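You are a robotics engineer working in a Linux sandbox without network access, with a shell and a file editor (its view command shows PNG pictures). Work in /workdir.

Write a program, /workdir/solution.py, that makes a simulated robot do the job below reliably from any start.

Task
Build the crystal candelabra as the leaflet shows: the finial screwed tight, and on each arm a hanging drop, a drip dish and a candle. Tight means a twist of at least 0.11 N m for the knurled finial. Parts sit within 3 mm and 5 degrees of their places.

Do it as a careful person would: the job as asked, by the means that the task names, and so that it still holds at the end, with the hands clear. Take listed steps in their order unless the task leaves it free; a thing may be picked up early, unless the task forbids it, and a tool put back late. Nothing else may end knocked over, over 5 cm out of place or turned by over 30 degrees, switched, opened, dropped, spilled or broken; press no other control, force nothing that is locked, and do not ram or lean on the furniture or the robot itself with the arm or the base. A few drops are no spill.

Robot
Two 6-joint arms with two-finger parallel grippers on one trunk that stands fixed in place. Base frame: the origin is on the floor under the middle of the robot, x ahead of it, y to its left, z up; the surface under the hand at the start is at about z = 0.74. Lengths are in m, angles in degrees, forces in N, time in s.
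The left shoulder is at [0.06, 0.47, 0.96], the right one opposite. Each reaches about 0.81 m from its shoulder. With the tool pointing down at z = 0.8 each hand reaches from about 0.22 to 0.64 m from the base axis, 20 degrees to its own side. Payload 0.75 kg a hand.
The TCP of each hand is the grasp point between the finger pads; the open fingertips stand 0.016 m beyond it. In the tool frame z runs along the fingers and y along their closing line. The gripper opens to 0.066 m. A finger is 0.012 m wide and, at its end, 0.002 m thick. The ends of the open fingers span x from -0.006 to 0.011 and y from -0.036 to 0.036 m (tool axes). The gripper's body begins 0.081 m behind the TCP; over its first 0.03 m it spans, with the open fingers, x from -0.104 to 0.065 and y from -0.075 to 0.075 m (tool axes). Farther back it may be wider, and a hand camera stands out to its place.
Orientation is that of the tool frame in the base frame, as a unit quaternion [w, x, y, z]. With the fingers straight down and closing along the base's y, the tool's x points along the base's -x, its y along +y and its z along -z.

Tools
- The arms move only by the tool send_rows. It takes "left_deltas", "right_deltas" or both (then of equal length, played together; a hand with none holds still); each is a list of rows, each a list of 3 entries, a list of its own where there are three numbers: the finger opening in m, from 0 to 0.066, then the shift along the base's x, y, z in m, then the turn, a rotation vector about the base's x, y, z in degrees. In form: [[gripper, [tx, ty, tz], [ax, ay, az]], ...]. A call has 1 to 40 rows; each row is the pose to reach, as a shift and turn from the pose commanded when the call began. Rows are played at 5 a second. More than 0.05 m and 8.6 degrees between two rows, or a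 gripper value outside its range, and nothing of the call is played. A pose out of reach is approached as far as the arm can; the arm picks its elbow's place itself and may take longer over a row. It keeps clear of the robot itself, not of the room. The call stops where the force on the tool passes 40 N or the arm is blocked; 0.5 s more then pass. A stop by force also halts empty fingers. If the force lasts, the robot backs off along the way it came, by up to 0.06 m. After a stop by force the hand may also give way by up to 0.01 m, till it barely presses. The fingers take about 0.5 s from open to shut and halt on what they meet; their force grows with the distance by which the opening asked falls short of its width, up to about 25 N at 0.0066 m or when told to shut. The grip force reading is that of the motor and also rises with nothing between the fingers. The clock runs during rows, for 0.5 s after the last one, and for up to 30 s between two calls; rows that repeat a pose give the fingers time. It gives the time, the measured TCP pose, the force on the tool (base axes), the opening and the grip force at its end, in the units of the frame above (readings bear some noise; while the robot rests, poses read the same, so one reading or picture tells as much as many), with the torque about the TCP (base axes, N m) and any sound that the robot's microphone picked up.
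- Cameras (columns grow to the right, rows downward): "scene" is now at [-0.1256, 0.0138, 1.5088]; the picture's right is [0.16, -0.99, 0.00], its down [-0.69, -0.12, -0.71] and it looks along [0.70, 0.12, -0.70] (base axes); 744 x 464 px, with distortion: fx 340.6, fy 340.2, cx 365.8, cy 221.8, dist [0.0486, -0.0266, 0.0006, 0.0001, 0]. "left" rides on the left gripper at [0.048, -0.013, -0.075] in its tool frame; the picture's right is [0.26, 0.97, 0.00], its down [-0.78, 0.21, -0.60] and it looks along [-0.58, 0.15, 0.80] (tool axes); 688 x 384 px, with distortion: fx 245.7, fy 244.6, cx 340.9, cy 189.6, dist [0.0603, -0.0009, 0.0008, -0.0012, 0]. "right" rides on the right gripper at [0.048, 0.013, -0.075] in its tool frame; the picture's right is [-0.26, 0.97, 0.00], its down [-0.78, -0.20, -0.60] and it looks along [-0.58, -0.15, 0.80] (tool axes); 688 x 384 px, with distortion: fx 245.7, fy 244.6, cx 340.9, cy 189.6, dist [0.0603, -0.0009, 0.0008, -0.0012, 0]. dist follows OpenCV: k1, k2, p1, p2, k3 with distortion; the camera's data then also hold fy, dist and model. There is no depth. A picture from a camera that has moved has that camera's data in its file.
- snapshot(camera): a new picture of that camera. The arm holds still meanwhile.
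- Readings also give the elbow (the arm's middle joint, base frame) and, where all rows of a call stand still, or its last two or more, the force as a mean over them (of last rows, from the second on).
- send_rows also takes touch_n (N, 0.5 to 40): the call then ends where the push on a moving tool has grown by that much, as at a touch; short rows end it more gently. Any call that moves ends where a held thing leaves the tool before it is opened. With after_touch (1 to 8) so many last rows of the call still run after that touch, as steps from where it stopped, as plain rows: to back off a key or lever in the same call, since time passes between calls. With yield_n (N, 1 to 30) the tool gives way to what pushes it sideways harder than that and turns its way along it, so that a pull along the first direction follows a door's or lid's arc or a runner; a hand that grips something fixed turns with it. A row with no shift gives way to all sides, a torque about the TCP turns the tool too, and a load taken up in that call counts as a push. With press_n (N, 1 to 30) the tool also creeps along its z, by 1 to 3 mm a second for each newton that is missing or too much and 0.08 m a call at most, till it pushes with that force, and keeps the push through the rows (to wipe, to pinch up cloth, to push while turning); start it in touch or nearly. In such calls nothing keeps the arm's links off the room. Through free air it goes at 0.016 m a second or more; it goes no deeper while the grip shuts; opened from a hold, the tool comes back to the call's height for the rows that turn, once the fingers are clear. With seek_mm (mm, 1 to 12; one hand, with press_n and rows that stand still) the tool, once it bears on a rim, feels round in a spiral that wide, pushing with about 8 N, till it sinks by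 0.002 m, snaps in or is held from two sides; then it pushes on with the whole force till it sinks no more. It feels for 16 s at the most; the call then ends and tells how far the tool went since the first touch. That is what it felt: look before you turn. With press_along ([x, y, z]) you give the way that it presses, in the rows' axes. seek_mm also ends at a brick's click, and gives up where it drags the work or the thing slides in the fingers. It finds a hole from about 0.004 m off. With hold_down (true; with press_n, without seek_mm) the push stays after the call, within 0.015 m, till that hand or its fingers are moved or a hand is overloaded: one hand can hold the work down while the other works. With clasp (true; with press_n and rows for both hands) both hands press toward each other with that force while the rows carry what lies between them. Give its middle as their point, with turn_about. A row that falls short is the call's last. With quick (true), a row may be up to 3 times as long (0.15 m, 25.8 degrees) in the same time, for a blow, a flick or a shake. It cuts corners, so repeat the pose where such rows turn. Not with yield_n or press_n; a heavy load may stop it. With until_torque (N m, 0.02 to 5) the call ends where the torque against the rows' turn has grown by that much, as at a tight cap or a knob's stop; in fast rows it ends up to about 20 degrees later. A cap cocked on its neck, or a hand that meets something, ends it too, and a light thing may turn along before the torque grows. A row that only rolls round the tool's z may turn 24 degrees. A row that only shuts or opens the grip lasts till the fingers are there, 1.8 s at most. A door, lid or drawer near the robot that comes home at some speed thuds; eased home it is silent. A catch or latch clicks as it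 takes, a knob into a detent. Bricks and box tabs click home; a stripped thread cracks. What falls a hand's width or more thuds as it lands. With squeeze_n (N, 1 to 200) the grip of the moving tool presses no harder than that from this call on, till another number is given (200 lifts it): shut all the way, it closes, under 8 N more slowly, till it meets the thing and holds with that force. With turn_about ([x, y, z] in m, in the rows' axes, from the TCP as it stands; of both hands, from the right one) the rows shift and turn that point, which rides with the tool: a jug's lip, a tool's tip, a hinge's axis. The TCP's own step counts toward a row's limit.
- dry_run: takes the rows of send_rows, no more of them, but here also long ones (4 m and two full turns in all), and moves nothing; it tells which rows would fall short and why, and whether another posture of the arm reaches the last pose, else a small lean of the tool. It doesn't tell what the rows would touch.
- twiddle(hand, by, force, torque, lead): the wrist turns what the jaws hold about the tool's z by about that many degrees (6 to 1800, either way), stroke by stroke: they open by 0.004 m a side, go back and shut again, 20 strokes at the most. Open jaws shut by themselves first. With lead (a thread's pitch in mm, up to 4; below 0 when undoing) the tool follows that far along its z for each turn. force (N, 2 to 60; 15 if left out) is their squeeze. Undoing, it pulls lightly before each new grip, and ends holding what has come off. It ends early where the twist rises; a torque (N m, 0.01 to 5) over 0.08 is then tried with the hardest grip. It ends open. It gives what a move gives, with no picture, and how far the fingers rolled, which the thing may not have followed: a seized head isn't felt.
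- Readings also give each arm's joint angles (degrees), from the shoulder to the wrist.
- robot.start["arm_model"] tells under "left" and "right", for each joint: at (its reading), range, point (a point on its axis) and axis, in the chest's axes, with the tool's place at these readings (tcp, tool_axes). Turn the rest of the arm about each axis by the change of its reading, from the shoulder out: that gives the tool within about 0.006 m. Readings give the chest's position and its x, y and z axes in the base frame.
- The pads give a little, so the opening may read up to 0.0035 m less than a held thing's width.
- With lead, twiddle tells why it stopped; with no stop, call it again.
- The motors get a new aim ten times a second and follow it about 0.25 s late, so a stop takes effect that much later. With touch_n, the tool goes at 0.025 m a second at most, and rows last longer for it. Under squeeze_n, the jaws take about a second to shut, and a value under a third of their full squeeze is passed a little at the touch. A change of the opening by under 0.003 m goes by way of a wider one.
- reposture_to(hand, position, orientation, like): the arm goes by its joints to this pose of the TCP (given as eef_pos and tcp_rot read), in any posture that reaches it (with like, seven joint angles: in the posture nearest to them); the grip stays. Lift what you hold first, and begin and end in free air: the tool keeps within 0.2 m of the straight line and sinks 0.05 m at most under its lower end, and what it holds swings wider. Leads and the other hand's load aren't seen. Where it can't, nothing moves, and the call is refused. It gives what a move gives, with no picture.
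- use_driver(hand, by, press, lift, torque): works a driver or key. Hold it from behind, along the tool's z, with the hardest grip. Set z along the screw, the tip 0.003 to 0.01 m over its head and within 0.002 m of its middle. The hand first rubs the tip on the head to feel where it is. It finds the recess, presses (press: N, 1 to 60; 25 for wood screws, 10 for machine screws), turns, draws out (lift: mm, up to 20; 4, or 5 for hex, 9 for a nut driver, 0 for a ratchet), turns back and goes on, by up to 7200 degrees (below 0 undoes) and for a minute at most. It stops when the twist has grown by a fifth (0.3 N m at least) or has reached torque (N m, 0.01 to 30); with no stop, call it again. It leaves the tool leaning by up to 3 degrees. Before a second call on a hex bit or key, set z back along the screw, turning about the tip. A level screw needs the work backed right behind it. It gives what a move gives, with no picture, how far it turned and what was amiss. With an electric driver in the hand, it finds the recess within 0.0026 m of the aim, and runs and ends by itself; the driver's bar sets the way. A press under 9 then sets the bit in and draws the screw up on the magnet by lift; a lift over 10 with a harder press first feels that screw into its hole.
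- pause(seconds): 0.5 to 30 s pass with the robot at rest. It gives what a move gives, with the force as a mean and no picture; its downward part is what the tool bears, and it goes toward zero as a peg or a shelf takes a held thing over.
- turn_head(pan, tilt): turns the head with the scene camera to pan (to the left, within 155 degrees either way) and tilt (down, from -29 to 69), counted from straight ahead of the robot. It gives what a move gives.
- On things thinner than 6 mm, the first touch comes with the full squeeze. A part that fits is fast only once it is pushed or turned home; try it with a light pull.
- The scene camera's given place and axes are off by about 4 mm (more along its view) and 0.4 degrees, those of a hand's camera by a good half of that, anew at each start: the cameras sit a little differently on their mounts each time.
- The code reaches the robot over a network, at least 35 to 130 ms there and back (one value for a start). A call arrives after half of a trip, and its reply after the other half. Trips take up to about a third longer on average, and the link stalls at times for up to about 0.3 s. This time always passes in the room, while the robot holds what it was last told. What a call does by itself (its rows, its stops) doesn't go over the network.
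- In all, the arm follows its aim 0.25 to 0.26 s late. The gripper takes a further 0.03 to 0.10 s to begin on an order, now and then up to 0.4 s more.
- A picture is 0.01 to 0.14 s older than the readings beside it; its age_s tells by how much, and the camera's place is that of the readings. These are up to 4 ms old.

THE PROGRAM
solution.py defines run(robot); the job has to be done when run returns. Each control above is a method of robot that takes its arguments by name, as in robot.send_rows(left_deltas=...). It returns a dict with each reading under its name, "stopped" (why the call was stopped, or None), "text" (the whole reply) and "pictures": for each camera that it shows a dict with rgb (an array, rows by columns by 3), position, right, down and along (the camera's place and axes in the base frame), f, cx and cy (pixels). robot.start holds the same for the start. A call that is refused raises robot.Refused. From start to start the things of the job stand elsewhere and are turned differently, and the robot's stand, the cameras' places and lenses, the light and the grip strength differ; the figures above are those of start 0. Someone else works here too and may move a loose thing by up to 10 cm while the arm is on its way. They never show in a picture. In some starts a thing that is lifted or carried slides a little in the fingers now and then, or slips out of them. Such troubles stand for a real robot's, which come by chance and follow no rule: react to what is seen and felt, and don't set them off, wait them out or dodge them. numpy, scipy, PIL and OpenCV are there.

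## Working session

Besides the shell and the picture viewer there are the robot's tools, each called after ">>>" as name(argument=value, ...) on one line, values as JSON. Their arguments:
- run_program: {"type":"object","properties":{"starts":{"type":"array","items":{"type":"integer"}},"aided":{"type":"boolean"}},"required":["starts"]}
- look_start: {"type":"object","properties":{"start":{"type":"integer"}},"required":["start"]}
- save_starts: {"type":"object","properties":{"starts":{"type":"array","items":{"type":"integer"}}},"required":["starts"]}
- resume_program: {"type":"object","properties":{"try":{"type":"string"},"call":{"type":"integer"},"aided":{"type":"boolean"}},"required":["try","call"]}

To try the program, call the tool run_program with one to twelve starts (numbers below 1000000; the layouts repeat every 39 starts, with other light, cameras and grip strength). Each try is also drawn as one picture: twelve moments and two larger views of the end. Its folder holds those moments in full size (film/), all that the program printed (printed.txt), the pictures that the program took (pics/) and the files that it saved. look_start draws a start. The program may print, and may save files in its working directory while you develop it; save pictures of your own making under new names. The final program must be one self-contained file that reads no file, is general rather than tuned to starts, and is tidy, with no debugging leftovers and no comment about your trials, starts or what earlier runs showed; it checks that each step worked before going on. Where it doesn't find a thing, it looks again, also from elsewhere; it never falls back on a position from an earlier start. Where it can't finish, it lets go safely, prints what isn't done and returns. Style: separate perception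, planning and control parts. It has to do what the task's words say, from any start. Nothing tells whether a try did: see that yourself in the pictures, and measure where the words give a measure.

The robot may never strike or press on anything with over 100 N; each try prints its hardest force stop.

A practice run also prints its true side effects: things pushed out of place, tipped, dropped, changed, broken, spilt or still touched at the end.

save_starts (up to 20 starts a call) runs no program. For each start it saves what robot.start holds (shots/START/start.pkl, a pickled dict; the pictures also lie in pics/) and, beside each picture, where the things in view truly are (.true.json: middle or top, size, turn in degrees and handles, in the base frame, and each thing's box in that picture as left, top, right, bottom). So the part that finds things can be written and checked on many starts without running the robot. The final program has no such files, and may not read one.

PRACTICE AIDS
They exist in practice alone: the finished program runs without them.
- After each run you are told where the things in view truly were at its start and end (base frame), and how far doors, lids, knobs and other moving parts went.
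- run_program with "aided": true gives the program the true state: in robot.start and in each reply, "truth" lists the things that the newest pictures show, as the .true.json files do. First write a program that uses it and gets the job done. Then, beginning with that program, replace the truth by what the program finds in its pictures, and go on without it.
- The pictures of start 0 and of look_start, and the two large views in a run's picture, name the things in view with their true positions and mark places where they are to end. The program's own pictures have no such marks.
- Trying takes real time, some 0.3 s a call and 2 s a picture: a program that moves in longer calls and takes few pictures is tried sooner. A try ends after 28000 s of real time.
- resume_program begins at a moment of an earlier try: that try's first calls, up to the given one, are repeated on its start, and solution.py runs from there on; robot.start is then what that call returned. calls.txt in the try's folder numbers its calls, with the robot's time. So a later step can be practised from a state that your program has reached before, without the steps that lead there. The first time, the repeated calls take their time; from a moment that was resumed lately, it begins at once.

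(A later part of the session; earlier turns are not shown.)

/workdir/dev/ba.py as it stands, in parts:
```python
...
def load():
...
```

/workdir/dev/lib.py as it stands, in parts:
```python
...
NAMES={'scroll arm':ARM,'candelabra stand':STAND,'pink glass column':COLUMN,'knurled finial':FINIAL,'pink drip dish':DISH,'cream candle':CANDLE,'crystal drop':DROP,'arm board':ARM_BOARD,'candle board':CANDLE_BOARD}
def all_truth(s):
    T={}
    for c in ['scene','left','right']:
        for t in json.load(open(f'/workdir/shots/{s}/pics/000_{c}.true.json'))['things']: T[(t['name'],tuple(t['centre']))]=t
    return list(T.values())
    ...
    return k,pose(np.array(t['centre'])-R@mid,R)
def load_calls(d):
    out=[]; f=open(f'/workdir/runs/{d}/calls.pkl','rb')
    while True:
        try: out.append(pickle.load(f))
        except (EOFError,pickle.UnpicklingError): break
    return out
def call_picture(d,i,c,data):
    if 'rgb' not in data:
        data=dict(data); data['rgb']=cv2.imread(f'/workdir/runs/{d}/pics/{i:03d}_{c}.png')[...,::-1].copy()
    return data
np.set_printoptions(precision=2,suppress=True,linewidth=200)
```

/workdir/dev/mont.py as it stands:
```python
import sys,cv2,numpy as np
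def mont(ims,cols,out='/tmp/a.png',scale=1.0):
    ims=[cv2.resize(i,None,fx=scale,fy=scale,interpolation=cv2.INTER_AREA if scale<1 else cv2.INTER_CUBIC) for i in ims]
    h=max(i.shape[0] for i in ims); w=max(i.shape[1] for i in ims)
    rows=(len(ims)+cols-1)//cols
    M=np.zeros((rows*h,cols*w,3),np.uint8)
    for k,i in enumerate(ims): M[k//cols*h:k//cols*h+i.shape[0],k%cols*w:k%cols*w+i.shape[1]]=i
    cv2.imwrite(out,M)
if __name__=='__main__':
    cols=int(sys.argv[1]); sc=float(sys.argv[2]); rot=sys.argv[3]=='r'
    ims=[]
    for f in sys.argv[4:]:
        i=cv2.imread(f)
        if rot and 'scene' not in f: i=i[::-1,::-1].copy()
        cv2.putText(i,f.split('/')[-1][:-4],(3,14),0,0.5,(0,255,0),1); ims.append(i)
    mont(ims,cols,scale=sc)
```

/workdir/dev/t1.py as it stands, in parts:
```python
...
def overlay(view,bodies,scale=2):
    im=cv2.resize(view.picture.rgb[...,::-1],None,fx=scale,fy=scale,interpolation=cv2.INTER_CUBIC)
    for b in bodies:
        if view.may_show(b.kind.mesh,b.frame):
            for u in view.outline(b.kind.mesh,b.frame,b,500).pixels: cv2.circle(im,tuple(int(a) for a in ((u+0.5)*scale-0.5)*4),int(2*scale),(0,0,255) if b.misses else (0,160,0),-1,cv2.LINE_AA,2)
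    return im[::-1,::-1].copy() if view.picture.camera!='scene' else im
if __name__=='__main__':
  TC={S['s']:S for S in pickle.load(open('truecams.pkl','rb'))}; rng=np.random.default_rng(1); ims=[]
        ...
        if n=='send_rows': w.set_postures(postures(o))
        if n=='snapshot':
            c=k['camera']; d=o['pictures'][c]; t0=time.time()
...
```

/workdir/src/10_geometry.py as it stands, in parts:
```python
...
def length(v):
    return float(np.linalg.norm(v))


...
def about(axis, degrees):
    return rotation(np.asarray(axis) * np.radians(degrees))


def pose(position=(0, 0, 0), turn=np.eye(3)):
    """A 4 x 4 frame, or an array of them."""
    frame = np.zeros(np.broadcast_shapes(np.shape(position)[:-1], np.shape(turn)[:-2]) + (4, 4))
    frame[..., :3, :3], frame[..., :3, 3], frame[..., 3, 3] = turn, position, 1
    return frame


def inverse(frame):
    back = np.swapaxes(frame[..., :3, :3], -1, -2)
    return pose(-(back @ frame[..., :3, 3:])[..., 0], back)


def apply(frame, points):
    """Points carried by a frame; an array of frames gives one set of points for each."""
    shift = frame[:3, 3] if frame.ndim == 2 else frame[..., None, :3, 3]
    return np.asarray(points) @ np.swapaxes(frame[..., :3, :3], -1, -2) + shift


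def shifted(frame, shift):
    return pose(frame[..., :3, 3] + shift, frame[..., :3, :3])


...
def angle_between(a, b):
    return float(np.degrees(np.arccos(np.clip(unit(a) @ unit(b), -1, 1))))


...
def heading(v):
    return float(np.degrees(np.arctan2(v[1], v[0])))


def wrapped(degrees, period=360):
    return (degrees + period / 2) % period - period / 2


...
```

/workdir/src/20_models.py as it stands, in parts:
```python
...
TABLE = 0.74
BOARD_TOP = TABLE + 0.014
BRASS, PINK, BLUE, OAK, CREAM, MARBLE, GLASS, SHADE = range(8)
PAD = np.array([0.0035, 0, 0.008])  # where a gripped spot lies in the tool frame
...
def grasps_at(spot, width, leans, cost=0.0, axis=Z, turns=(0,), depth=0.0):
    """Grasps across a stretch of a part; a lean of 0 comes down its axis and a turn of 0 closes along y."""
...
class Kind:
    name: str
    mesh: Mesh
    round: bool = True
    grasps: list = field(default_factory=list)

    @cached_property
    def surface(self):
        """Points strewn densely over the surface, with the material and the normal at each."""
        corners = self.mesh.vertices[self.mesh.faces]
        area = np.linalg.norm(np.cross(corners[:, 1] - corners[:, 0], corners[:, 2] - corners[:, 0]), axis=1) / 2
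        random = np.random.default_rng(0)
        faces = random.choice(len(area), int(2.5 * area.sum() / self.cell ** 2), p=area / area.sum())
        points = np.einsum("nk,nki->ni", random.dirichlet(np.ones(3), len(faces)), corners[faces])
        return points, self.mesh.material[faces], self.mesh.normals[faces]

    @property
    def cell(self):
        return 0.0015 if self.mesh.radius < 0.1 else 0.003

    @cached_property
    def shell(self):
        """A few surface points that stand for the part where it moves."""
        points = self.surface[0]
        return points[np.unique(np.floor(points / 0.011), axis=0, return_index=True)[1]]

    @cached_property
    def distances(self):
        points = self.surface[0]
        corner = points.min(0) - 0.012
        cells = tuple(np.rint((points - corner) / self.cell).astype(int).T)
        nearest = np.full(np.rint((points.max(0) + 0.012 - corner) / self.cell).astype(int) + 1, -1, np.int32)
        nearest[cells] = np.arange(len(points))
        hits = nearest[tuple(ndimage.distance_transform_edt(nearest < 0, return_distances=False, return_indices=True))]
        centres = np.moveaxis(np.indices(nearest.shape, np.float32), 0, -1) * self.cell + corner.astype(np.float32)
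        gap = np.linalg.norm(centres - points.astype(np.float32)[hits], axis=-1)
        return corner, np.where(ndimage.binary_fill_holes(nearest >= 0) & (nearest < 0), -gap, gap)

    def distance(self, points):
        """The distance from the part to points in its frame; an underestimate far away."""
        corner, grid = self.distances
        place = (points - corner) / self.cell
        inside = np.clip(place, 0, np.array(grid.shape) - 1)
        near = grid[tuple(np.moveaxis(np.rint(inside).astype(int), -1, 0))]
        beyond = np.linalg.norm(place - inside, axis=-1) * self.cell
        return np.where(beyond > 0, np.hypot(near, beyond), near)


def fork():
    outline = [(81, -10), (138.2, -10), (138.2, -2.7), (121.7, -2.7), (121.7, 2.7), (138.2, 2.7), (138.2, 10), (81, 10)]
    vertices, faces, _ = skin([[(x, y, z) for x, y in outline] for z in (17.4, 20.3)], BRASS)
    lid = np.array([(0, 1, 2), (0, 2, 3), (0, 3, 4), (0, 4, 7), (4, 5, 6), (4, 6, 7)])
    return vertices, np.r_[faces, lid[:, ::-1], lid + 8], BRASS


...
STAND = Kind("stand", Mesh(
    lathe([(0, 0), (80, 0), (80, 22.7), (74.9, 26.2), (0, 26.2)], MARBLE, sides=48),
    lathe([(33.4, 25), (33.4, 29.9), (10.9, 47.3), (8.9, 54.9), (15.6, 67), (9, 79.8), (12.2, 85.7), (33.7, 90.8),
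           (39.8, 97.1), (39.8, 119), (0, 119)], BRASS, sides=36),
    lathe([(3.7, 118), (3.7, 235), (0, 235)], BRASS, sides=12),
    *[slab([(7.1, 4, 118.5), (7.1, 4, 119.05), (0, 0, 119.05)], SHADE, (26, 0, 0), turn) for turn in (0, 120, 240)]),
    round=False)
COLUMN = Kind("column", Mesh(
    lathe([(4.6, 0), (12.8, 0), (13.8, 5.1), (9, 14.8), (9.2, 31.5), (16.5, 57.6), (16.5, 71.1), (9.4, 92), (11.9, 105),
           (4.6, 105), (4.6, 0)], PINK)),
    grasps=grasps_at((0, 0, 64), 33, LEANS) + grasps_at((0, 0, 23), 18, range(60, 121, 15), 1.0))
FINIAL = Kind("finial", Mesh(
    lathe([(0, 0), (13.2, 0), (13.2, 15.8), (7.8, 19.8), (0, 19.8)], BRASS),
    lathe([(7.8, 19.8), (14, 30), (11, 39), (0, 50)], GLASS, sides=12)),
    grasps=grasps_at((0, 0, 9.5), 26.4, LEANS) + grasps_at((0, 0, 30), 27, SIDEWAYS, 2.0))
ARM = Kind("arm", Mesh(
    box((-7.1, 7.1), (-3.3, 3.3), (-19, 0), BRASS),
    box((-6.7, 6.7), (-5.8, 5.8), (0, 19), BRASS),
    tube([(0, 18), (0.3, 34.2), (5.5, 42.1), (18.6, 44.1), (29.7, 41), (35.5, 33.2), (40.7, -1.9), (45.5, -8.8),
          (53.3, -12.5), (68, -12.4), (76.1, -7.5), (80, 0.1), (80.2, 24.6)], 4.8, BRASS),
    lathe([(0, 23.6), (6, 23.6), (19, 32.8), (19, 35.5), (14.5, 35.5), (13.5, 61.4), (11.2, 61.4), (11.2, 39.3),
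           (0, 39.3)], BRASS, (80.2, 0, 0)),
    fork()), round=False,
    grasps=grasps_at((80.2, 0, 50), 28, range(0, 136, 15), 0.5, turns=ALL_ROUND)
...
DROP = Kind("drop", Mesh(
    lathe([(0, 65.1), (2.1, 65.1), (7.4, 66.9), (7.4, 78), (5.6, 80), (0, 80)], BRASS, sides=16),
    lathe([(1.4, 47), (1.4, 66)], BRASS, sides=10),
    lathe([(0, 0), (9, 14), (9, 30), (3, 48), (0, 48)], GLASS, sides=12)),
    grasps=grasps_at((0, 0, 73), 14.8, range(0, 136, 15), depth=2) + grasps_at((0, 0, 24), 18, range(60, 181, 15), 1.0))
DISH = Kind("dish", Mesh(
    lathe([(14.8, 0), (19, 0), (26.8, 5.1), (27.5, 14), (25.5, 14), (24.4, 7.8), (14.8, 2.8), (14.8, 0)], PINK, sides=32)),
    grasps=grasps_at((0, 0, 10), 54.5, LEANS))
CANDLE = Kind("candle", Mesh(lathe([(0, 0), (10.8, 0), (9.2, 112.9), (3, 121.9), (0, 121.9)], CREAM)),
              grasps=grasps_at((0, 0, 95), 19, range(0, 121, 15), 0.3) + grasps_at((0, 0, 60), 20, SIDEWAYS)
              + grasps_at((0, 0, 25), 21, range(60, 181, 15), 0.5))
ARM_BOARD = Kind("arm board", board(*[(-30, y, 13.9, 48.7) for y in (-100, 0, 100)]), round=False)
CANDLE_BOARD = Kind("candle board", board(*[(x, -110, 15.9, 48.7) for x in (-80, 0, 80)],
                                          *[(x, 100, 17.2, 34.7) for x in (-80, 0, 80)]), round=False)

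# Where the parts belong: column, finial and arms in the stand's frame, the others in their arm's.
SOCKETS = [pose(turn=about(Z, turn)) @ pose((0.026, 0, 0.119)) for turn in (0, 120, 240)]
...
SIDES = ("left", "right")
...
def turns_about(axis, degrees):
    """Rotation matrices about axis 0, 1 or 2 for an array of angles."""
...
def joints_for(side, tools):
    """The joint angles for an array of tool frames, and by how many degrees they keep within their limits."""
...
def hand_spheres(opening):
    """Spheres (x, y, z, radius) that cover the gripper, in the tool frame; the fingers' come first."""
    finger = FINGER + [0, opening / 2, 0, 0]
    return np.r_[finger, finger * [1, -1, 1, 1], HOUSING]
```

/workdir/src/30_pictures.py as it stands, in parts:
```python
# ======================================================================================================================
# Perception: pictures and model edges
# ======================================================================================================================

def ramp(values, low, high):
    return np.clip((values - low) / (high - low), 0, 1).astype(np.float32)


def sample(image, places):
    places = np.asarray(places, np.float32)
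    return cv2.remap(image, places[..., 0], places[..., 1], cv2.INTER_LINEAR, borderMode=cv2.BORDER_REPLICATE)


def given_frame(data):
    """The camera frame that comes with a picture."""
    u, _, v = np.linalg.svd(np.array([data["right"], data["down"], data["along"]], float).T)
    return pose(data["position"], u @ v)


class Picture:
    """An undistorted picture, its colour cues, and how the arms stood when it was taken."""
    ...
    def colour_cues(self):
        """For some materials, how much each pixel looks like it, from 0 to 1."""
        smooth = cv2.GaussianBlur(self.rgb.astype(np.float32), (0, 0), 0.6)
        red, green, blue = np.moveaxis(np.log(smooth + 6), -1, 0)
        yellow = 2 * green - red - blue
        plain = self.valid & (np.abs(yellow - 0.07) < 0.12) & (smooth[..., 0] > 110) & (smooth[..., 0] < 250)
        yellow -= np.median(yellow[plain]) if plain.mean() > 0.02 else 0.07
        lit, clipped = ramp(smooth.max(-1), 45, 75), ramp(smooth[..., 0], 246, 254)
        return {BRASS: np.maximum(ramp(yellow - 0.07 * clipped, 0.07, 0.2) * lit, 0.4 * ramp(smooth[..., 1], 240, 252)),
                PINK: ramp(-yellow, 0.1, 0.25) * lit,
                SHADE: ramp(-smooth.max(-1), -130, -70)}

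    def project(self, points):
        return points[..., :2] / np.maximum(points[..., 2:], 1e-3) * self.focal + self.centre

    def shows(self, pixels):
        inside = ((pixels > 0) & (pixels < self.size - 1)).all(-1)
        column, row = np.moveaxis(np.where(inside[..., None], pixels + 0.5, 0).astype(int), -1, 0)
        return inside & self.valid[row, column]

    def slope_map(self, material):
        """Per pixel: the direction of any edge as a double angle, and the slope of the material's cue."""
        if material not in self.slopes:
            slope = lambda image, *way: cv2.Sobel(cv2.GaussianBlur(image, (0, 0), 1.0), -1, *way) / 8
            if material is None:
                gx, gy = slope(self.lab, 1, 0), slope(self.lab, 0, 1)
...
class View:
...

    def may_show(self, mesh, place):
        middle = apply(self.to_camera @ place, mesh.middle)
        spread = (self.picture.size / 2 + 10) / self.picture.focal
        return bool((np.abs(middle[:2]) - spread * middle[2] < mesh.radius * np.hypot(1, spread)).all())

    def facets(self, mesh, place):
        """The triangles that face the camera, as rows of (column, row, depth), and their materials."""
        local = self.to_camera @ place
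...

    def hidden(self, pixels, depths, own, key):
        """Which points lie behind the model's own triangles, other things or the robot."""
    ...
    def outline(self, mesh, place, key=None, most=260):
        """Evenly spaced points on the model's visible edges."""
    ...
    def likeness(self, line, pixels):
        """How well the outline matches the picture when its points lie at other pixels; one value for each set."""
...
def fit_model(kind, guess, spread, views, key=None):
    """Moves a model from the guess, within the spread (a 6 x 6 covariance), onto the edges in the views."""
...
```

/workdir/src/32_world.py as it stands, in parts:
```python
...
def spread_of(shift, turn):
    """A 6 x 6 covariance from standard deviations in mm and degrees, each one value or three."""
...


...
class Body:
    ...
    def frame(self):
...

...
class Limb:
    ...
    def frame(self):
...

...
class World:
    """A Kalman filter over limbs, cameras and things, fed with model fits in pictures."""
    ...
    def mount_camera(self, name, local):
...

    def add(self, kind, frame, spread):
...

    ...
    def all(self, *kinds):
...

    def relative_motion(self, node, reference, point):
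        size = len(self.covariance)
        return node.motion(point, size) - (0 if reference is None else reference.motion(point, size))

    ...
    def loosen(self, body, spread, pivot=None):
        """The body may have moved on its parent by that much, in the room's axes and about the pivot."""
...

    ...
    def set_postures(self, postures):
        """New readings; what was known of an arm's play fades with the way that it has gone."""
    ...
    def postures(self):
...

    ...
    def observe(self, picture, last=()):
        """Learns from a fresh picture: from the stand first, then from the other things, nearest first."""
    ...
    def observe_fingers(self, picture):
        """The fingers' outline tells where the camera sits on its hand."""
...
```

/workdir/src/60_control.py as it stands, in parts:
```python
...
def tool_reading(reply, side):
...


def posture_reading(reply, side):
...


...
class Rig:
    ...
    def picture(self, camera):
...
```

View /tmp/a.png

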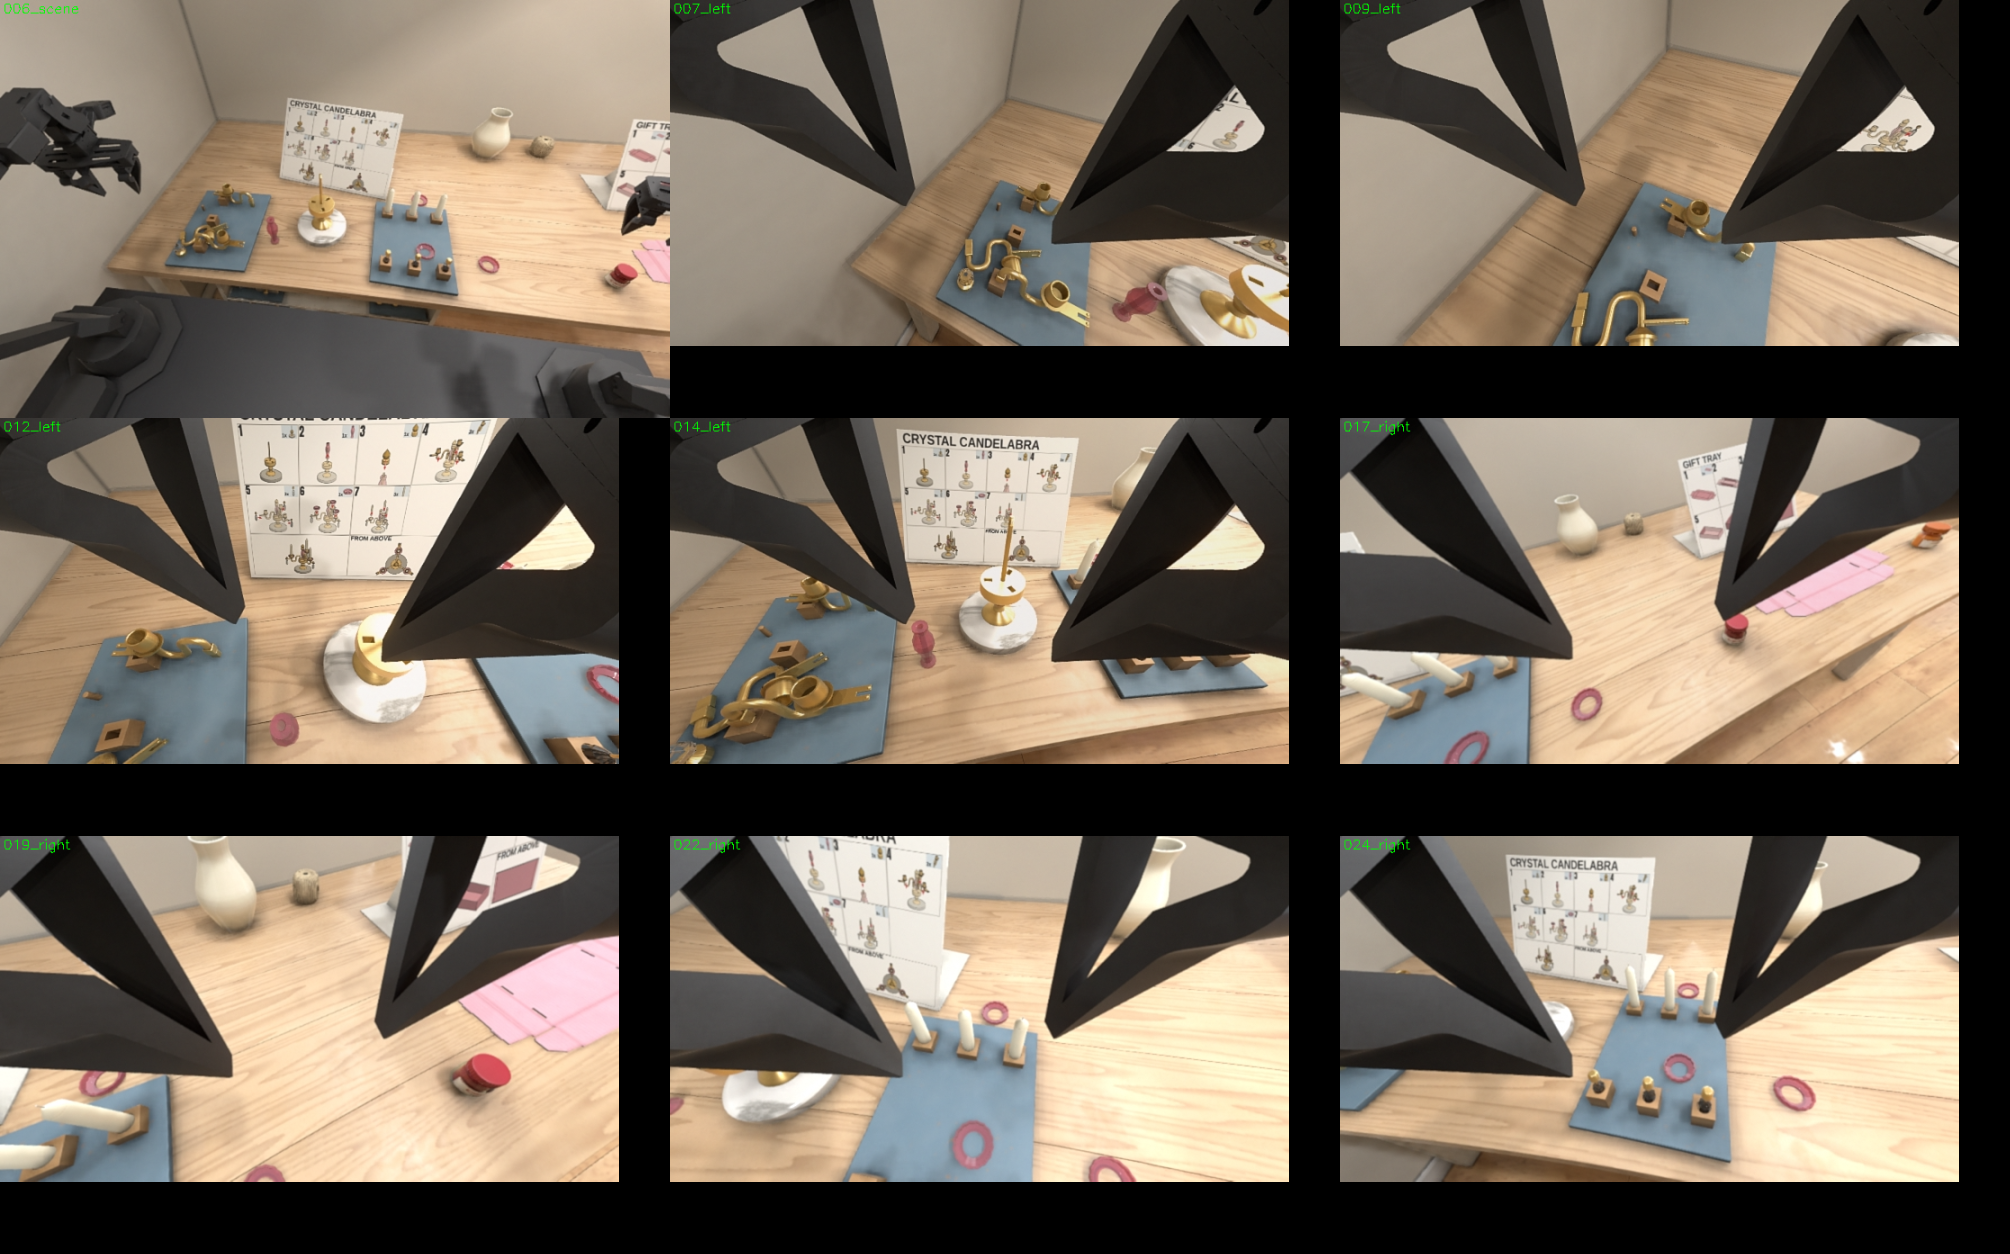

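```bash
cd /workdir; python - <<'E'
import re
p='src/30_pictures.py'; s=open(p).read()
s=s.replace('''        return {BRASS: np.maximum(ramp(yellow - 0.07 * clipped, 0.07, 0.2) * lit, 0.4 * ramp(smooth[..., 1], 240, 252)),
                PINK: ramp(-yellow, 0.1, 0.25) * lit,
                SHADE: ramp(-smooth.max(-1), -130, -70)}
''','''        return {BRASS: np.maximum(ramp(yellow - 0.07 * clipped, 0.07, 0.2) * lit, 0.4 * ramp(smooth[..., 1], 240, 252)),
                PINK: ramp(-yellow, 0.1, 0.25) * lit,
                SHADE: ramp(-smooth.max(-1), -130, -70)}

    @cached_property
    def warmth(self):
        """The log of red over blue: high on wood, low on wax and below zero on the boards."""
        smooth = cv2.GaussianBlur(self.rgb.astype(np.float32), (0, 0), 1.0)
        return np.log((smooth[..., 0] + 20) / (smooth[..., 2] + 20))

    def likely(self, material):
        """A cue to search by; wax is told from the wood around it."""
        if material != CREAM:
            return self.cues[material]
        wood = np.percentile(self.warmth[self.valid & (self.lab[..., 0] > 30)], 70)
        return ramp(wood - self.warmth, 0.06, 0.14) * ramp(self.warmth, -0.05, 0.03) * ramp(self.lab[..., 0], 30, 38)
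''')
s=s.replace('''    def may_show(self, mesh, place):''','''    def from_above(self, image, height):
        """An image of this view, laid onto the cells of the floor plan at a height."""
        plane = self.to_camera[:3] @ np.c_[[CELL, 0, 0, 0], [0, CELL, 0, 0], [*PLAN_CORNER, height, 1]]
        matrix = (np.r_[np.c_[np.diag(self.picture.focal), self.picture.centre], [Z]] @ plane)[:, [1, 0, 2]]
        return cv2.warpPerspective(image, matrix, PLAN_SHAPE[::-1], flags=cv2.WARP_INVERSE_MAP | cv2.INTER_LINEAR)

    def may_show(self, mesh, place):''')
s=s.replace('''def ramp(values, low, high):''','''CELL, PLAN_CORNER, PLAN_SHAPE = 0.003, np.array([0.12, -0.75]), (240, 540)  # the floor plan covers the arms' reach


def ramp(values, low, high):''').replace("=\n\n\nCELL","=\n\nCELL")
open(p,'w').write(s)
E
cat > src/40_finding.py <<'E'


# ======================================================================================================================
# Perception: finding things
# ======================================================================================================================

LAYERS = TABLE + CELL * np.arange(0.5, 42)


def find_boards(view):
    """The two blue boards, as (kind, frame); the one with more blocks in the right places is the candle board."""
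    warmth = view.picture.warmth
    blue = ramp(np.percentile(warmth, 1) - warmth, -0.2, -0.1)
    plan = view.from_above(blue, BOARD_TOP) > 0.5
    count, labels, stats, _ = cv2.connectedComponentsWithStats(ndimage.binary_opening(plan, iterations=2).astype(np.uint8))
    frames = []
    for label in 1 + np.argsort(-stats[1:, cv2.CC_STAT_AREA])[:2]:
        corners = cv2.boxPoints(cv2.minAreaRect(np.argwhere(labels == label).astype(np.float32))) * CELL + PLAN_CORNER
        short, long = sorted([corners[1] - corners[0], corners[2] - corners[1]], key=length)
        if abs(length(short) - 0.24) < 0.05 and abs(length(long) - 0.32) < 0.06:
            frames.append(pose((*corners.mean(0), TABLE), about(Z, wrapped(heading(long), 180) - 90)))
    if len(frames) < 2:
        return []
    blocks = np.array([holder[:3, 3] + 0.015 * Z for kind in (DROP, CANDLE) for holder in HOLDERS[kind]])
    frames.sort(key=lambda frame: sample(blue, view.pixels(apply(frame, blocks))[None]).mean())
    return list(zip((CANDLE_BOARD, ARM_BOARD), frames))


def find_stand(view):
    """The place on the table where the stand's outline matches best."""
    steps = np.array(list(itertools.product(*[np.arange(-0.05, 0.05, 0.004)] * 2, [0])))
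    options = []
    for x, y in itertools.product(np.arange(0.3, 0.71, 0.1), np.arange(-0.4, 0.51, 0.1)):
        line = view.outline(STAND.mesh, pose((x, y, TABLE)))
        if len(line) > 30:
            places = steps + (x, y, TABLE)
            scores = view.likeness(line, view.pixels(places[:, None] + line.points)) / len(line)
            options.append((scores.max(), places[scores.argmax()]))
    return pose(max(options, key=lambda option: option[0])[1])


def socket_turn(views, stand):
    """By how much the stand must be turned for its sockets to lie on the dark spots of the hub, and how dark they are."""
    turns = np.arange(-60, 60, 2.0)
    spots = np.concatenate([apply(socket, np.outer([-0.003, 0, 0.003], X)) for socket in SOCKETS])
    points = apply(stand.frame @ pose(turn=turns_about(2, turns)), spots)
    darkness = np.zeros(len(turns))
    for view in views:
        pixels = view.pixels(points)
        depths = apply(view.to_camera, points)[..., 2]
        seen = view.picture.shows(pixels) & ~view.hidden(pixels.reshape(-1, 2), depths.ravel(), np.zeros((0, 3, 3)),
                                                         stand).reshape(depths.shape)
        if seen.mean() > 0.5:
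            light = sample(view.picture.lab[..., 0], pixels)
            darkness += (seen * (1 - light / np.median(light[seen]))).mean(1)
    return turns[darkness.argmax()], darkness.max()


class Search:
    """Finds loose parts: colours in several pictures vote for cells over the table, and edges decide on the poses."""

    def __init__(self, world, pictures):
        self.world, self.views = world, [world.view(picture) for picture in pictures]
        self.covers = [np.zeros((8,) + view.picture.valid.shape, np.uint8) for view in self.views]
        for view, cover in zip(self.views, self.covers):
            for screen in view.screens.values():
                self.paint(cover, *screen)
            for ball in view.balls[view.balls[:, 2] > 0.02]:
                cv2.circle(cover[SHADE], view.picture.project(ball[:3]).astype(int).tolist(),
                           int(view.picture.focal[0] * ball[3] / ball[2]), 1, -1)

    @staticmethod
    def paint(cover, facets, materials):
        for corners, material in zip(np.rint(np.clip(facets[..., :2], -3e4, 3e4)).astype(np.int32), materials):
            cv2.fillConvexPoly(cover[material], corners, 1)

    def floor(self, points):
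        """The height of table or board under each point."""
        on_board = [(np.abs(apply(inverse(board.frame), points)[..., :2]) < (0.12, 0.16)).all(-1)
                    for board in self.world.all(ARM_BOARD, CANDLE_BOARD)]
        return np.where(np.any(on_board, axis=0), BOARD_TOP, TABLE)

    def votes(self, material):
        """For each cell, from -1 to 1, how well the pictures agree that it holds an unknown thing of this material."""
        total = np.zeros((len(LAYERS),) + PLAN_SHAPE + (2,), np.float32)
        for view, cover in zip(self.views, self.covers):
            cue, wide = view.picture.likely(material), np.ones((5, 5), np.uint8)
            rays = view.frame[2, :2] @ ((np.moveaxis(np.indices(cue.shape)[::-1], 0, -1) - view.picture.centre)
                                        / view.picture.focal)[..., None] + view.frame[2, 2]
            usable = view.picture.valid & (rays[..., 0] < 0)
            agree = cue * usable * (1 - cv2.dilate(cover[material] | cover[MARBLE], wide))
            refuse = (1 - cue) * usable * (1 - cv2.dilate(np.delete(cover, BLUE, 0).max(0), wide))
            image = np.dstack([agree - 1.2 * refuse, agree + 1.2 * refuse]).astype(np.float32)
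            for layer, height in zip(total, LAYERS):
                layer += view.from_above(image, height)
        return total[..., 0] / (total[..., 1] + 1.2)

    def spots(self, votes, most=8):
        """The middles of the densest clusters of votes."""
        cells = np.pad(np.maximum(votes - 0.15, 0), [(0, -size % 3) for size in votes.shape])
        density = ndimage.gaussian_filter(cells.reshape(-1, 3, cells.shape[1] // 3, 3, cells.shape[2] // 3, 3).mean((1, 3, 5)), 0.7)
        peaks = np.argwhere((density == ndimage.maximum_filter(density, 3)) & (density > 0.012))
        peaks = peaks[np.argsort(-density[tuple(peaks.T)])]
        places = np.roll(3 * peaks + 1, -1, axis=1) * CELL + (*PLAN_CORNER, LAYERS[0])
        return places[self.world.near_the_work(places)][:most]

    def proposals(self, kind):
        """Poses that put the part's body into the votes, the best first."""
        votes = self.votes(kind.material)
        spots, core, random = self.spots(votes), kind.core, np.random.default_rng(0)
        if not len(spots):
            return []

        def score(frames):
            points = apply(frames, core)
            cells = np.rint((points - (*PLAN_CORNER, LAYERS[0])) / CELL).astype(int)
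            cells = np.clip(np.roll(cells, 1, axis=-1), 0, np.array(votes.shape) - 1)
            return np.where(points[..., 2] < TABLE - 0.002, -1, votes[tuple(np.moveaxis(cells, -1, 0))]).mean(-1)

        def rested(frames):
            """Round parts come to lie on what is under them."""
            points = apply(frames, kind.shell)
            return shifted(frames, np.multiply.outer((self.floor(points) - points[..., 2]).max(-1), Z)) if kind.round else frames

        turns = kind.resting_turns
        thickest = core[(np.linalg.norm(core - core[:, None], axis=-1) < 0.016).sum(1).argmax()]
        frames = rested(pose(spots[:, None] - turns @ thickest, turns).reshape(-1, 4, 4))
        frames = distinct(kind, frames[np.argsort(-score(frames))[:400]], 0.012, 40)
        for size in np.geomspace(1, 0.2, 10):
            steps = random.normal(size=(len(frames), 30, 6)) * size * np.r_[[0.005] * 3, kind.wobble]
            steps[:, 0] = 0
            spins = Rotation.from_rotvec(steps[..., 3:].reshape(-1, 3)).as_matrix().reshape(len(frames), -1, 3, 3)
            turns = spins @ frames[:, None, :3, :3]
            middles = apply(frames, kind.mesh.middle[None])
            trials = rested(pose(middles + steps[..., :3] - turns @ kind.mesh.middle, turns))
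            frames = trials[np.arange(len(frames)), score(trials).argmax(1)]
        scores = score(frames)
        order = np.argsort(-scores)
        return list(distinct(kind, frames[order[scores[order] > max(0.0, scores.max() - 0.3)]], 0.012, 8))

    def verdict(self, kind, guess, spread):
        """The fit from this guess in the nearest views, with its merit."""
        middle = apply(guess, kind.mesh.middle)
        views = [view for view in self.views if view.picture.shows(view.pixels(middle))]
        views = sorted(views, key=lambda view: length(view.frame[:3, 3] - middle))[:5]
        fit = fit_model(kind, guess, spread, views)
        if fit is None or self.world.crowded(kind, fit.frame):
            return 0, fit
        return fit.support * fit.colour * fit.points / (fit.points + 12), fit

    def accept(self, kind, fit):
        body = self.world.add(kind, fit.frame, spread_of(0.01, 0.01))
        self.world.loosen(body, spread_of(2.5, 0.06 / kind.mesh.radius) + 4 * np.linalg.inv(
            fit.information + np.linalg.inv(spread_of(5, 5))))
        for view, cover in zip(self.views, self.covers):
            if view.may_show(kind.mesh, fit.frame):
                view.screens[body] = view.facets(kind.mesh, fit.frame)
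                self.paint(cover, *view.screens[body])

    def in_holders(self, kind):
        for board in self.world.all(ARM_BOARD if kind is ARM else CANDLE_BOARD):
            for holder in HOLDERS[kind]:
                merit, fit = self.verdict(kind, board.frame @ holder, spread_of([2, 2, 1], 2))
                if merit > 0.55 and self.world.missing(kind):
                    self.accept(kind, fit)

    def anywhere(self, kind, enough):
        while self.world.missing(kind):
            spread = spread_of(2.5, 0.15 / kind.mesh.radius)
            merit, fit = max([self.verdict(kind, guess, spread) for guess in self.proposals(kind)],
                             key=lambda option: option[0], default=(0, None))
            if merit < enough:
                return
            self.accept(kind, fit)

    def run(self, enough=0.55):
        for kind in HOLDERS:
            if self.world.missing(kind):
                self.in_holders(kind)
        for kind in (ARM, COLUMN, DISH, FINIAL, DROP, CANDLE):
            self.anywhere(kind, enough)


def distinct(kind, frames, apart, most):
    """The frames, without those that put the part much where an earlier one does."""
    marks = apply(frames, kind.mesh.middle + kind.mesh.radius * (np.array([Z, -Z]) if kind.round else np.r_[np.eye(3), [-X]]))
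    chosen, free = [], np.ones(len(frames), bool)
    while free.any() and len(chosen) < most:
        chosen.append(free.argmax())
        free &= np.linalg.norm(marks - marks[chosen[-1]], axis=-1).max(1) > apart
    return frames[chosen]
E
python - <<'E'
p='/workdir/src/20_models.py'; s=open(p).read()
s=s.replace('''    round: bool = True
    grasps: list = field(default_factory=list)
''','''    round: bool = True
    count: int = 1
    lying: float = 90  # the tilt of a round part that has fallen over
    holds: list = field(default_factory=list)

    @property
    def material(self):
        return self.mesh.material[0]

    @cached_property
    def grasps(self):
        """The holds in which only the pads touch the part."""
        def gap(grasp, opening, back):
            spheres = hand_spheres(opening)
            return (self.distance(apply(grasp.frame, spheres[:, :3] - back * Z)) - spheres[:, 3]).min()
        return [grasp for grasp in self.holds if gap(grasp, grasp.width, 0) > -0.0025
                and min(gap(grasp, grasp.opening, back) for back in (0, 0.012, 0.025, 0.04)) > 0.002]

    @cached_property
    def partners(self):
        """For each two grasps, whether they are likely to leave each other room in a hand-over."""
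        frames = np.array([grasp.frame for grasp in self.grasps])
        ways, pads = frames[:, :3, 2], apply(frames, PAD[None])[:, 0]
        if self.round:
            leans = np.arccos(np.clip(ways[:, 2], -1, 1))
            facing = np.cos(leans[:, None] + leans)
        else:
            facing = ways @ ways.T
        apart = np.linalg.norm(pads[:, None] - pads, axis=-1)
        return facing < np.where(apart > 0.018, 0.1, -0.45)

    @cached_property
    def core(self):
        """Points just inside the part, where it has its main colour."""
        points, materials, normals = self.surface
        points = (points - 0.0015 * normals)[materials == self.material]
        points = points[np.unique(np.floor(points / 0.008), axis=0, return_index=True)[1]]
        return points[::1 + len(points) // 90]

    @cached_property
    def resting_turns(self):
        """Ways in which the part may lie about."""
        if not self.round:
            return Rotation.random(2500, random_state=0).as_matrix()
        tilts = turns_about(0, np.array([0, 15, 30, 180] if self.lying == 180 else [0, self.lying, 180]))
        headings = turns_about(2, np.arange(0, 360, 20))
        return (headings[:, None, None] @ tilts[:, None] @ headings[::3]).reshape(-1, 3, 3)

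    @property
    def wobble(self):
        """How much a search may turn the part about the room's axes, in radians."""
        return [0.15] * 3 if not self.round or self.lying == 180 else [0, 0, 0.25]
''')
s=s.replace("grasps=grasps_at","holds=grasps_at")
s=s.replace("fork()), round=False,","fork()), round=False, count=3,")
s=s.replace('''GLASS, sides=12)),
    holds=grasps_at((0, 0, 73)''','''GLASS, sides=12)), count=3,
    holds=grasps_at((0, 0, 73)''')
s=s.replace('''    holds=grasps_at((0, 0, 10), 54.5''','''    count=3, lying=180, holds=grasps_at((0, 0, 10), 54.5''')
s=s.replace('''(0, 121.9)], CREAM)),''','''(0, 121.9)], CREAM)), count=3,''')
s=s.replace('''# Where the parts belong''','''PARTS = (COLUMN, FINIAL, ARM, DROP, DISH, CANDLE)
HOLDERS = {ARM: [pose((-0.03, y, 0.0487), about(Y, 3)) for y in (-0.1, 0, 0.1)],
           DROP: [pose((x, -0.11, 0.014)) for x in (-0.08, 0, 0.08)],
           CANDLE: [pose((x, 0.1, 0.014)) for x in (-0.08, 0, 0.08)]}

# Where the parts belong''').replace("round=False)\n\nPARTS","round=False)\n\nPARTS")
open(p,'w').write(s)
p='/workdir/src/32_world.py'; s=open(p).read()
s=s.replace('''    def relative_motion(self''','''    def missing(self, kind):
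        return kind.count - len(self.all(kind))

    def crowded(self, kind, frame):
        """Whether a part at this frame would be inside another part or the table."""
        points = apply(frame, kind.core)
        return points[:, 2].min() < TABLE - 0.005 or any(
            (body.kind.distance(apply(inverse(body.frame), points)) < 0.002).mean() > 0.25 for body in self.all(STAND, *PARTS))

    def near_the_work(self, points):
        corners = np.concatenate([apply(body.frame, body.kind.mesh.vertices) for body in self.all(STAND, ARM_BOARD, CANDLE_BOARD)])
        return ((points > corners.min(0) - 0.24) & (points < corners.max(0) + 0.24)).all(-1)

    def relative_motion(self''')
open(p,'w').write(s)
E
cat > dev/t3.py <<'E'
from lib import *
from t1 import overlay
def replay_survey(d,verbose=False):
    C=load_calls(d); st=C[0][2]; w=World({s:posture_reading(st,s) for s in SIDES}); mounts={}; pics=[]
    for side in SIDES:
        mounts[side]=inverse(tool_reading(st,side))@given_frame(st['pictures'][side]); w.mount_camera(side,mounts[side])
        w.observe_fingers(Picture(side,st['pictures'][side],w.postures()))
    for i,(n,k,o) in enumerate(C[1:],1):
        if n!='snapshot': w.set_postures({s:posture_reading(o,s) for s in SIDES}); continue
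        c=k['camera']; data=call_picture(d,i,c,o['pictures'][c])
        if c=='scene': w.mount_camera(c,given_frame(data))
        else: w.set_postures({c:(joints_for(c,given_frame(data)@inverse(mounts[c]))[0],w.limbs[c].opening)})
        p=Picture(c,data,w.postures()); pics.append(p)
        if c=='scene':
            v=w.view(p)
            for kind,f in find_boards(v): w.add(kind,f,spread_of([8,8,0.3],[0.1,0.1,2]))
            S=w.add(STAND,find_stand(v),spread_of([8,8,0.3],[0.1,0.1,0.1]))
        seen=w.observe(p)
        t,dk=socket_turn([w.view(p)],S)
        if verbose: print(c,' '.join('%s %d/%d'%(b.kind.name[:7],f.support*100,f.surprise) for b,f in seen.items()),'MISS',[b.kind.name for b in w.bodies if b.misses],'turn',t,round(dk,2))
    return w,pics
def compare(w,s):
    T=[t for t in all_truth(s%39) if t['name'] in NAMES]; out=[]
    for t in T:
        k=NAMES[t['name']]; c=np.array(t['centre']); bs=w.all(k)
        if not bs: out.append('NO '+k.name); continue
        mid=lambda b:apply(b.frame,{CANDLE:[0,0,0.061],ARM_BOARD:[0,0,.024],CANDLE_BOARD:[0,0,.024]}.get(k,k.mesh.middle))
        b=min(bs,key=lambda b:length(mid(b)-c)); e=length(mid(b)-c)*1e3; tilt=angle_between(b.frame[:3,2],Z)
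        out.append('%s%.0f/%.0f%s'%(k.name[:3],e,tilt-t['tilt'],'!!' if e>9 or abs(tilt-t['tilt'])>8 else ''))
    return ' '.join(sorted(out))
if __name__=='__main__':
    for s in map(int,sys.argv[1:]):
        t0=time.time(); w,pics=replay_survey(f'012_start{s}',True); print(s,'%.1fs'%(time.time()-t0),compare(w,s).replace('NO ','')[-0:0],[x for x in compare(w,s).split(' ') if '/' in x],'true turn',wrapped([t for t in all_truth(s) if 'stand' in t['name']][0]['yaw']-30,120))
E
cd dev; python t3.py 0 6 22
```

```text
[ WARN:0@1.196] global loadsave.cpp:275 findDecoder imread_('/workdir/runs/012_start0/pics/004_scene.png'): can't open/read file: check file path/integrity
Traceback (most recent call last):
  File "/workdir/dev/t3.py", line 33, in <module>
    t0=time.time(); w,pics=replay_survey(f'012_start{s}',True); print(s,'%.1fs'%(time.time()-t0),compare(w,s).replace('NO ','')[-0:0],[x for x in compare(w,s).split(' ') if '/' in x],'true turn',wrapped([t for t in all_truth(s) if 'stand' in t['name']][0]['yaw']-30,120))
                           ~~~~~~~~~~~~~^^^^^^^^^^^^^^^^^^^^^^
  File "/workdir/dev/t3.py", line 10, in replay_survey
    c=k['camera']; data=call_picture(d,i,c,o['pictures'][c])
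                        ~~~~~~~~~~~~^^^^^^^^^^^^^^^^^^^^^^^^
  File "/workdir/dev/lib.py", line 24, in call_picture
    data=dict(data); data['rgb']=cv2.imread(f'/workdir/runs/{d}/pics/{i:03d}_{c}.png')[...,::-1].copy()
                                 ~~~~~~~~~~~~~~~~~~~~~~~~~~~~~~~~~~~~~~~~~~~~~~~~~~~~~^^^^^^^^^^
TypeError: 'NoneType' object is not subscriptable
```

```bash
cd /workdir/dev; head -8 ../runs/012_start0/calls.txt | cut -c1-150; ls ../runs/012_start0; python - <<'E'
from lib import *
C=load_calls('012_start0'); print([(i,n,list((o.get('pictures') or {}).keys())) for i,(n,k,o) in enumerate(C[:8])])
E
```

```text
1 6.7 s send_rows
2 9.7 s send_rows
3 10.8 s turn_head
4 10.9 s snapshot
5 11.3 s snapshot
6 14.2 s send_rows
7 14.3 s snapshot
8 17.2 s send_rows
calls.pkl
calls.txt
film
film.png
log.txt
pics
printed.txt
solution.py
[(0, 'start', ['scene', 'right', 'left']), (1, 'send_rows', []), (2, 'send_rows', []), (3, 'turn_head', []), (4, 'snapshot', ['scene']), (5, 'snapshot', ['left']), (6, 'send_rows', []), (7, 'snapshot', ['left'])]
```

```bash
cd /workdir/dev; python - <<'E'
s=open('lib.py').read()
a=s.index('def load_calls'); b=s.index('np.set_printoptions')
s=s[:a]+'''def load_calls(d):
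    out=[]; f=open(f'/workdir/runs/{d}/calls.pkl','rb')
    while True:
        try: out.append(pickle.load(f))
        except (EOFError,pickle.UnpicklingError): break
    files=sorted([p for p in glob.glob(f'/workdir/runs/{d}/pics/*.png') if '/000_' not in p],key=lambda p:int(p.split('/')[-1].split('_')[0]))
    snaps=[c for c in out if c[0]=='snapshot']
    for (n,k,o),p in zip(snaps,files[len(files)-len(snaps):] if len(files)>len(snaps)+1 else files):
        assert k['camera'] in p,(p,k); o['pictures'][k['camera']]['file']=p
    return out
def call_picture(d,i,c,data):
    if 'rgb' not in data:
        data=dict(data); data['rgb']=cv2.imread(data['file'])[...,::-1].copy()
    return data
'''+s[b:]
open('lib.py','w').write(s)
E
python t3.py 0 6 22
```

```text
scene stand 86/0 arm boa 94/0 candle  88/1 MISS [] turn 52.0 0.62
left arm boa 84/2 MISS [] turn -60.0 0.0
left arm boa 86/0 MISS [] turn -60.0 0.0
left stand 81/0 arm boa 95/1 MISS [] turn -60.0 0.0
left stand 77/2 arm boa 92/0 MISS [] turn -60.0 0.0
right candle  96/3 MISS [] turn -60.0 0.0
right candle  87/1 MISS [] turn -60.0 0.0
right stand 80/2 candle  88/0 MISS [] turn 46.0 0.34
right stand 93/1 candle  91/0 MISS [] turn -60.0 0.0
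0 2.1s  ['can4/0', 'sta5/0'] true turn 52.0
scene stand 84/1 candle  94/0 arm boa 75/1 MISS [] turn -40.0 0.4
left arm boa 93/0 MISS [] turn -60.0 0.0
left stand 50/1 arm boa 89/0 MISS [] turn -60.0 0.0
left arm boa 80/0 candle  85/2 MISS ['stand'] turn -60.0 0.0
left stand 78/3 arm boa 74/0 MISS [] turn -42.0 0.57
right  MISS [] turn -60.0 0.0
right candle  79/1 MISS [] turn -60.0 0.0
right stand 87/1 candle  87/1 MISS [] turn -60.0 0.0
right candle  93/0 MISS [] turn -60.0 0.0
6 2.2s  ['can3/0', 'sta2/0'] true turn -39.0
scene stand 84/3 candle  94/0 arm boa 81/1 MISS [] turn 16.0 0.3
left stand 94/0 arm boa 91/1 MISS [] turn -60.0 0.0
left arm boa 85/1 MISS [] turn -60.0 0.0
left stand 94/1 arm boa 77/1 candle  100/0 MISS [] turn -60.0 0.0
left stand 81/1 arm boa 73/0 candle  94/0 MISS [] turn 18.0 0.44
right  MISS [] turn -60.0 0.0
right candle  86/0 MISS [] turn -60.0 0.0
right candle  87/1 MISS [] turn -60.0 0.0
right candle  89/0 MISS [] turn -60.0 0.0
22 2.4s  ['sta1/0'] true turn 14.0
```

```bash
cd /workdir/dev; python - <<'E'
s=open('t3.py').read()
s=s.replace("S=w.add(STAND,find_stand(v),spread_of([8,8,0.3],[0.1,0.1,0.1]))","S=w.add(STAND,find_stand(v),spread_of([8,8,0.3],[0.1,0.1,5])); S.local=S.local@pose(turn=about(Z,socket_turn([v],S)[0]))")
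s=s[:s.index("if __name__")]+'''if __name__=='__main__':
    ims=[]
    for s in map(int,sys.argv[1:]):
        w,pics=replay_survey(f'012_start{s}'); t0=time.time()
        se=Search(w,pics); 
        if len(sys.argv)<4:
            v0=se.verdict
            def vv(kind,g,sp):
                m,f=v0(kind,g,sp)
                if f: print('  ',kind.name,apply(f.frame,kind.mesh.middle).round(3),int(angle_between(f.frame[:3,2],Z)),'m%.2f s%.2f c%.2f n%d'%(m,f.support,f.colour,f.points))
                return m,f
            se.verdict=vv
        se.run()
        print(s,'%.1fs'%(time.time()-t0),compare(w,s),'| yaw err %.1f'%wrapped(heading(w.all(STAND)[0].frame[:3,0])-[t for t in all_truth(s) if 'stand' in t['name']][0]['yaw']+30,120))
        ims+=[overlay(w.view(p),w.bodies) for p in pics]
    if len(ims)<10: mont(ims,3,scale=0.45)
'''
open('t3.py','w').write(s)
E
python t3.py 6
```

```text
   arm [0.36 0.4  0.81] 3 m0.76 s0.86 c0.90 n537
   arm [0.46 0.41 0.81] 3 m0.00 s0.05 c0.01 n629
   arm [0.56 0.41 0.81] 5 m0.11 s0.22 c0.50 n419
   drop [ 0.37 -0.09  0.79] 0 m0.54 s0.88 c0.77 n48
   drop [ 0.36 -0.17  0.79] 0 m0.58 s0.97 c0.78 n37
   drop [ 0.36 -0.25  0.79] 0 m0.44 s0.95 c0.60 n40
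   candle [ 0.58 -0.1   0.81] 0 m0.86 s0.93 c1.00 n164
   candle [ 0.57 -0.18  0.81] 0 m0.89 s0.96 c1.00 n157
   candle [ 0.57 -0.26  0.82] 0 m0.91 s0.97 c1.00 n183
   arm [0.57 0.44 0.79] 1 m0.73 s0.82 c0.91 n597
   arm [0.57 0.46 0.8 ] 115 m0.15 s0.25 c0.59 n563
   arm [0.57 0.47 0.8 ] 109 m0.15 s0.27 c0.56 n556
   arm [0.57 0.46 0.79] 106 m0.16 s0.27 c0.61 n537
   arm [0.57 0.46 0.79] 98 m0.14 s0.26 c0.55 n522
   arm [0.57 0.46 0.8 ] 120 m0.15 s0.26 c0.57 n564
   arm [0.57 0.47 0.8 ] 103 m0.20 s0.31 c0.67 n483
   arm [0.57 0.46 0.79] 105 m0.15 s0.25 c0.61 n533
   arm [0.41 0.48 0.77] 82 m0.73 s0.83 c0.90 n667
   arm [0.41 0.46 0.78] 144 m0.22 s0.37 c0.61 n406
   arm [0.41 0.46 0.79] 128 m0.15 s0.28 c0.54 n408
   arm [0.4  0.44 0.79] 132 m0.21 s0.33 c0.64 n379
   arm [0.43 0.47 0.77] 29 m0.00 s0.44 c0.44 n419
   arm [0.4  0.45 0.8 ] 139 m0.19 s0.30 c0.67 n383
   arm [0.41 0.45 0.79] 147 m0.26 s0.38 c0.70 n375
   arm [0.39 0.46 0.8 ] 146 m0.23 s0.35 c0.67 n451
   column [0.43 0.26 0.79] 0 m0.88 s0.91 c1.00 n368
   column [0.43 0.26 0.79] 178 m0.40 s0.50 c0.81 n365
   dish [ 0.43 -0.21  0.76] 1 m0.61 s0.72 c0.88 n457
   dish [ 0.42 -0.39  0.75] 1 m0.70 s0.79 c0.91 n424
   dish [ 0.67 -0.22  0.75] 1 m0.74 s0.86 c0.90 n298
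   dish [ 0.43 -0.21  0.77] 177 m0.83 s0.87 c1.00 n229
   dish [ 0.67 -0.22  0.75] 178 m0.83 s0.90 c1.00 n131
   dish [ 0.42 -0.39  0.75] 175 m0.78 s0.83 c1.00 n191
   dish [ 0.67 -0.21  0.76] 34 m0.46 s0.63 c0.80 n150
   dish [ 0.42 -0.39  0.75] 0 m0.72 s0.82 c0.90 n423
   dish [ 0.67 -0.22  0.75] 1 m0.75 s0.86 c0.90 n298
   dish [ 0.67 -0.22  0.75] 178 m0.82 s0.89 c1.00 n131
   dish [ 0.42 -0.39  0.76] 175 m0.79 s0.84 c1.00 n189
   dish [ 0.68 -0.22  0.76] 40 m0.30 s0.41 c0.80 n107
   dish [ 0.42 -0.39  0.75] 0 m0.71 s0.81 c0.90 n426
   dish [ 0.42 -0.39  0.75] 175 m0.79 s0.84 c1.00 n189
   finial [0.47 0.49 0.77] 88 m0.00 s0.92 c0.00 n13
   finial [0.47 0.46 0.77] 89 m0.00 s0.88 c0.00 n17
   finial [0.46 0.46 0.77] 91 m0.00 s1.00 c0.00 n20
   finial [0.45 0.47 0.77] 89 m0.00 s0.88 c0.00 n17
   finial [0.47 0.48 0.77] 91 m0.02 s0.64 c0.04 n28
   finial [0.46 0.47 0.77] 179 m0.02 s0.37 c0.05 n174
   drop [0.46 0.5  0.76] 90 m0.00 s0.70 c0.00 n20
   drop [0.49 0.48 0.76] 89 m0.08 s0.91 c0.18 n11
   drop [0.45 0.46 0.76] 89 m0.00 s0.33 c0.00 n9
   drop [0.47 0.5  0.76] 90 m0.00 s0.67 c0.00 n15
   drop [0.46 0.45 0.76] 89 m0.00 s0.00 c0.00 n8
6 18.4s NO finial arm1/0 arm1/0 arm1/1 can2/0 can3/0 can3/0 can3/0 col1/0 dis6/178!! dis7/178!! dis8/176!! dro3/-0 dro78/-0!! dro83/-0!! sta1/0 | yaw err -0.1
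```

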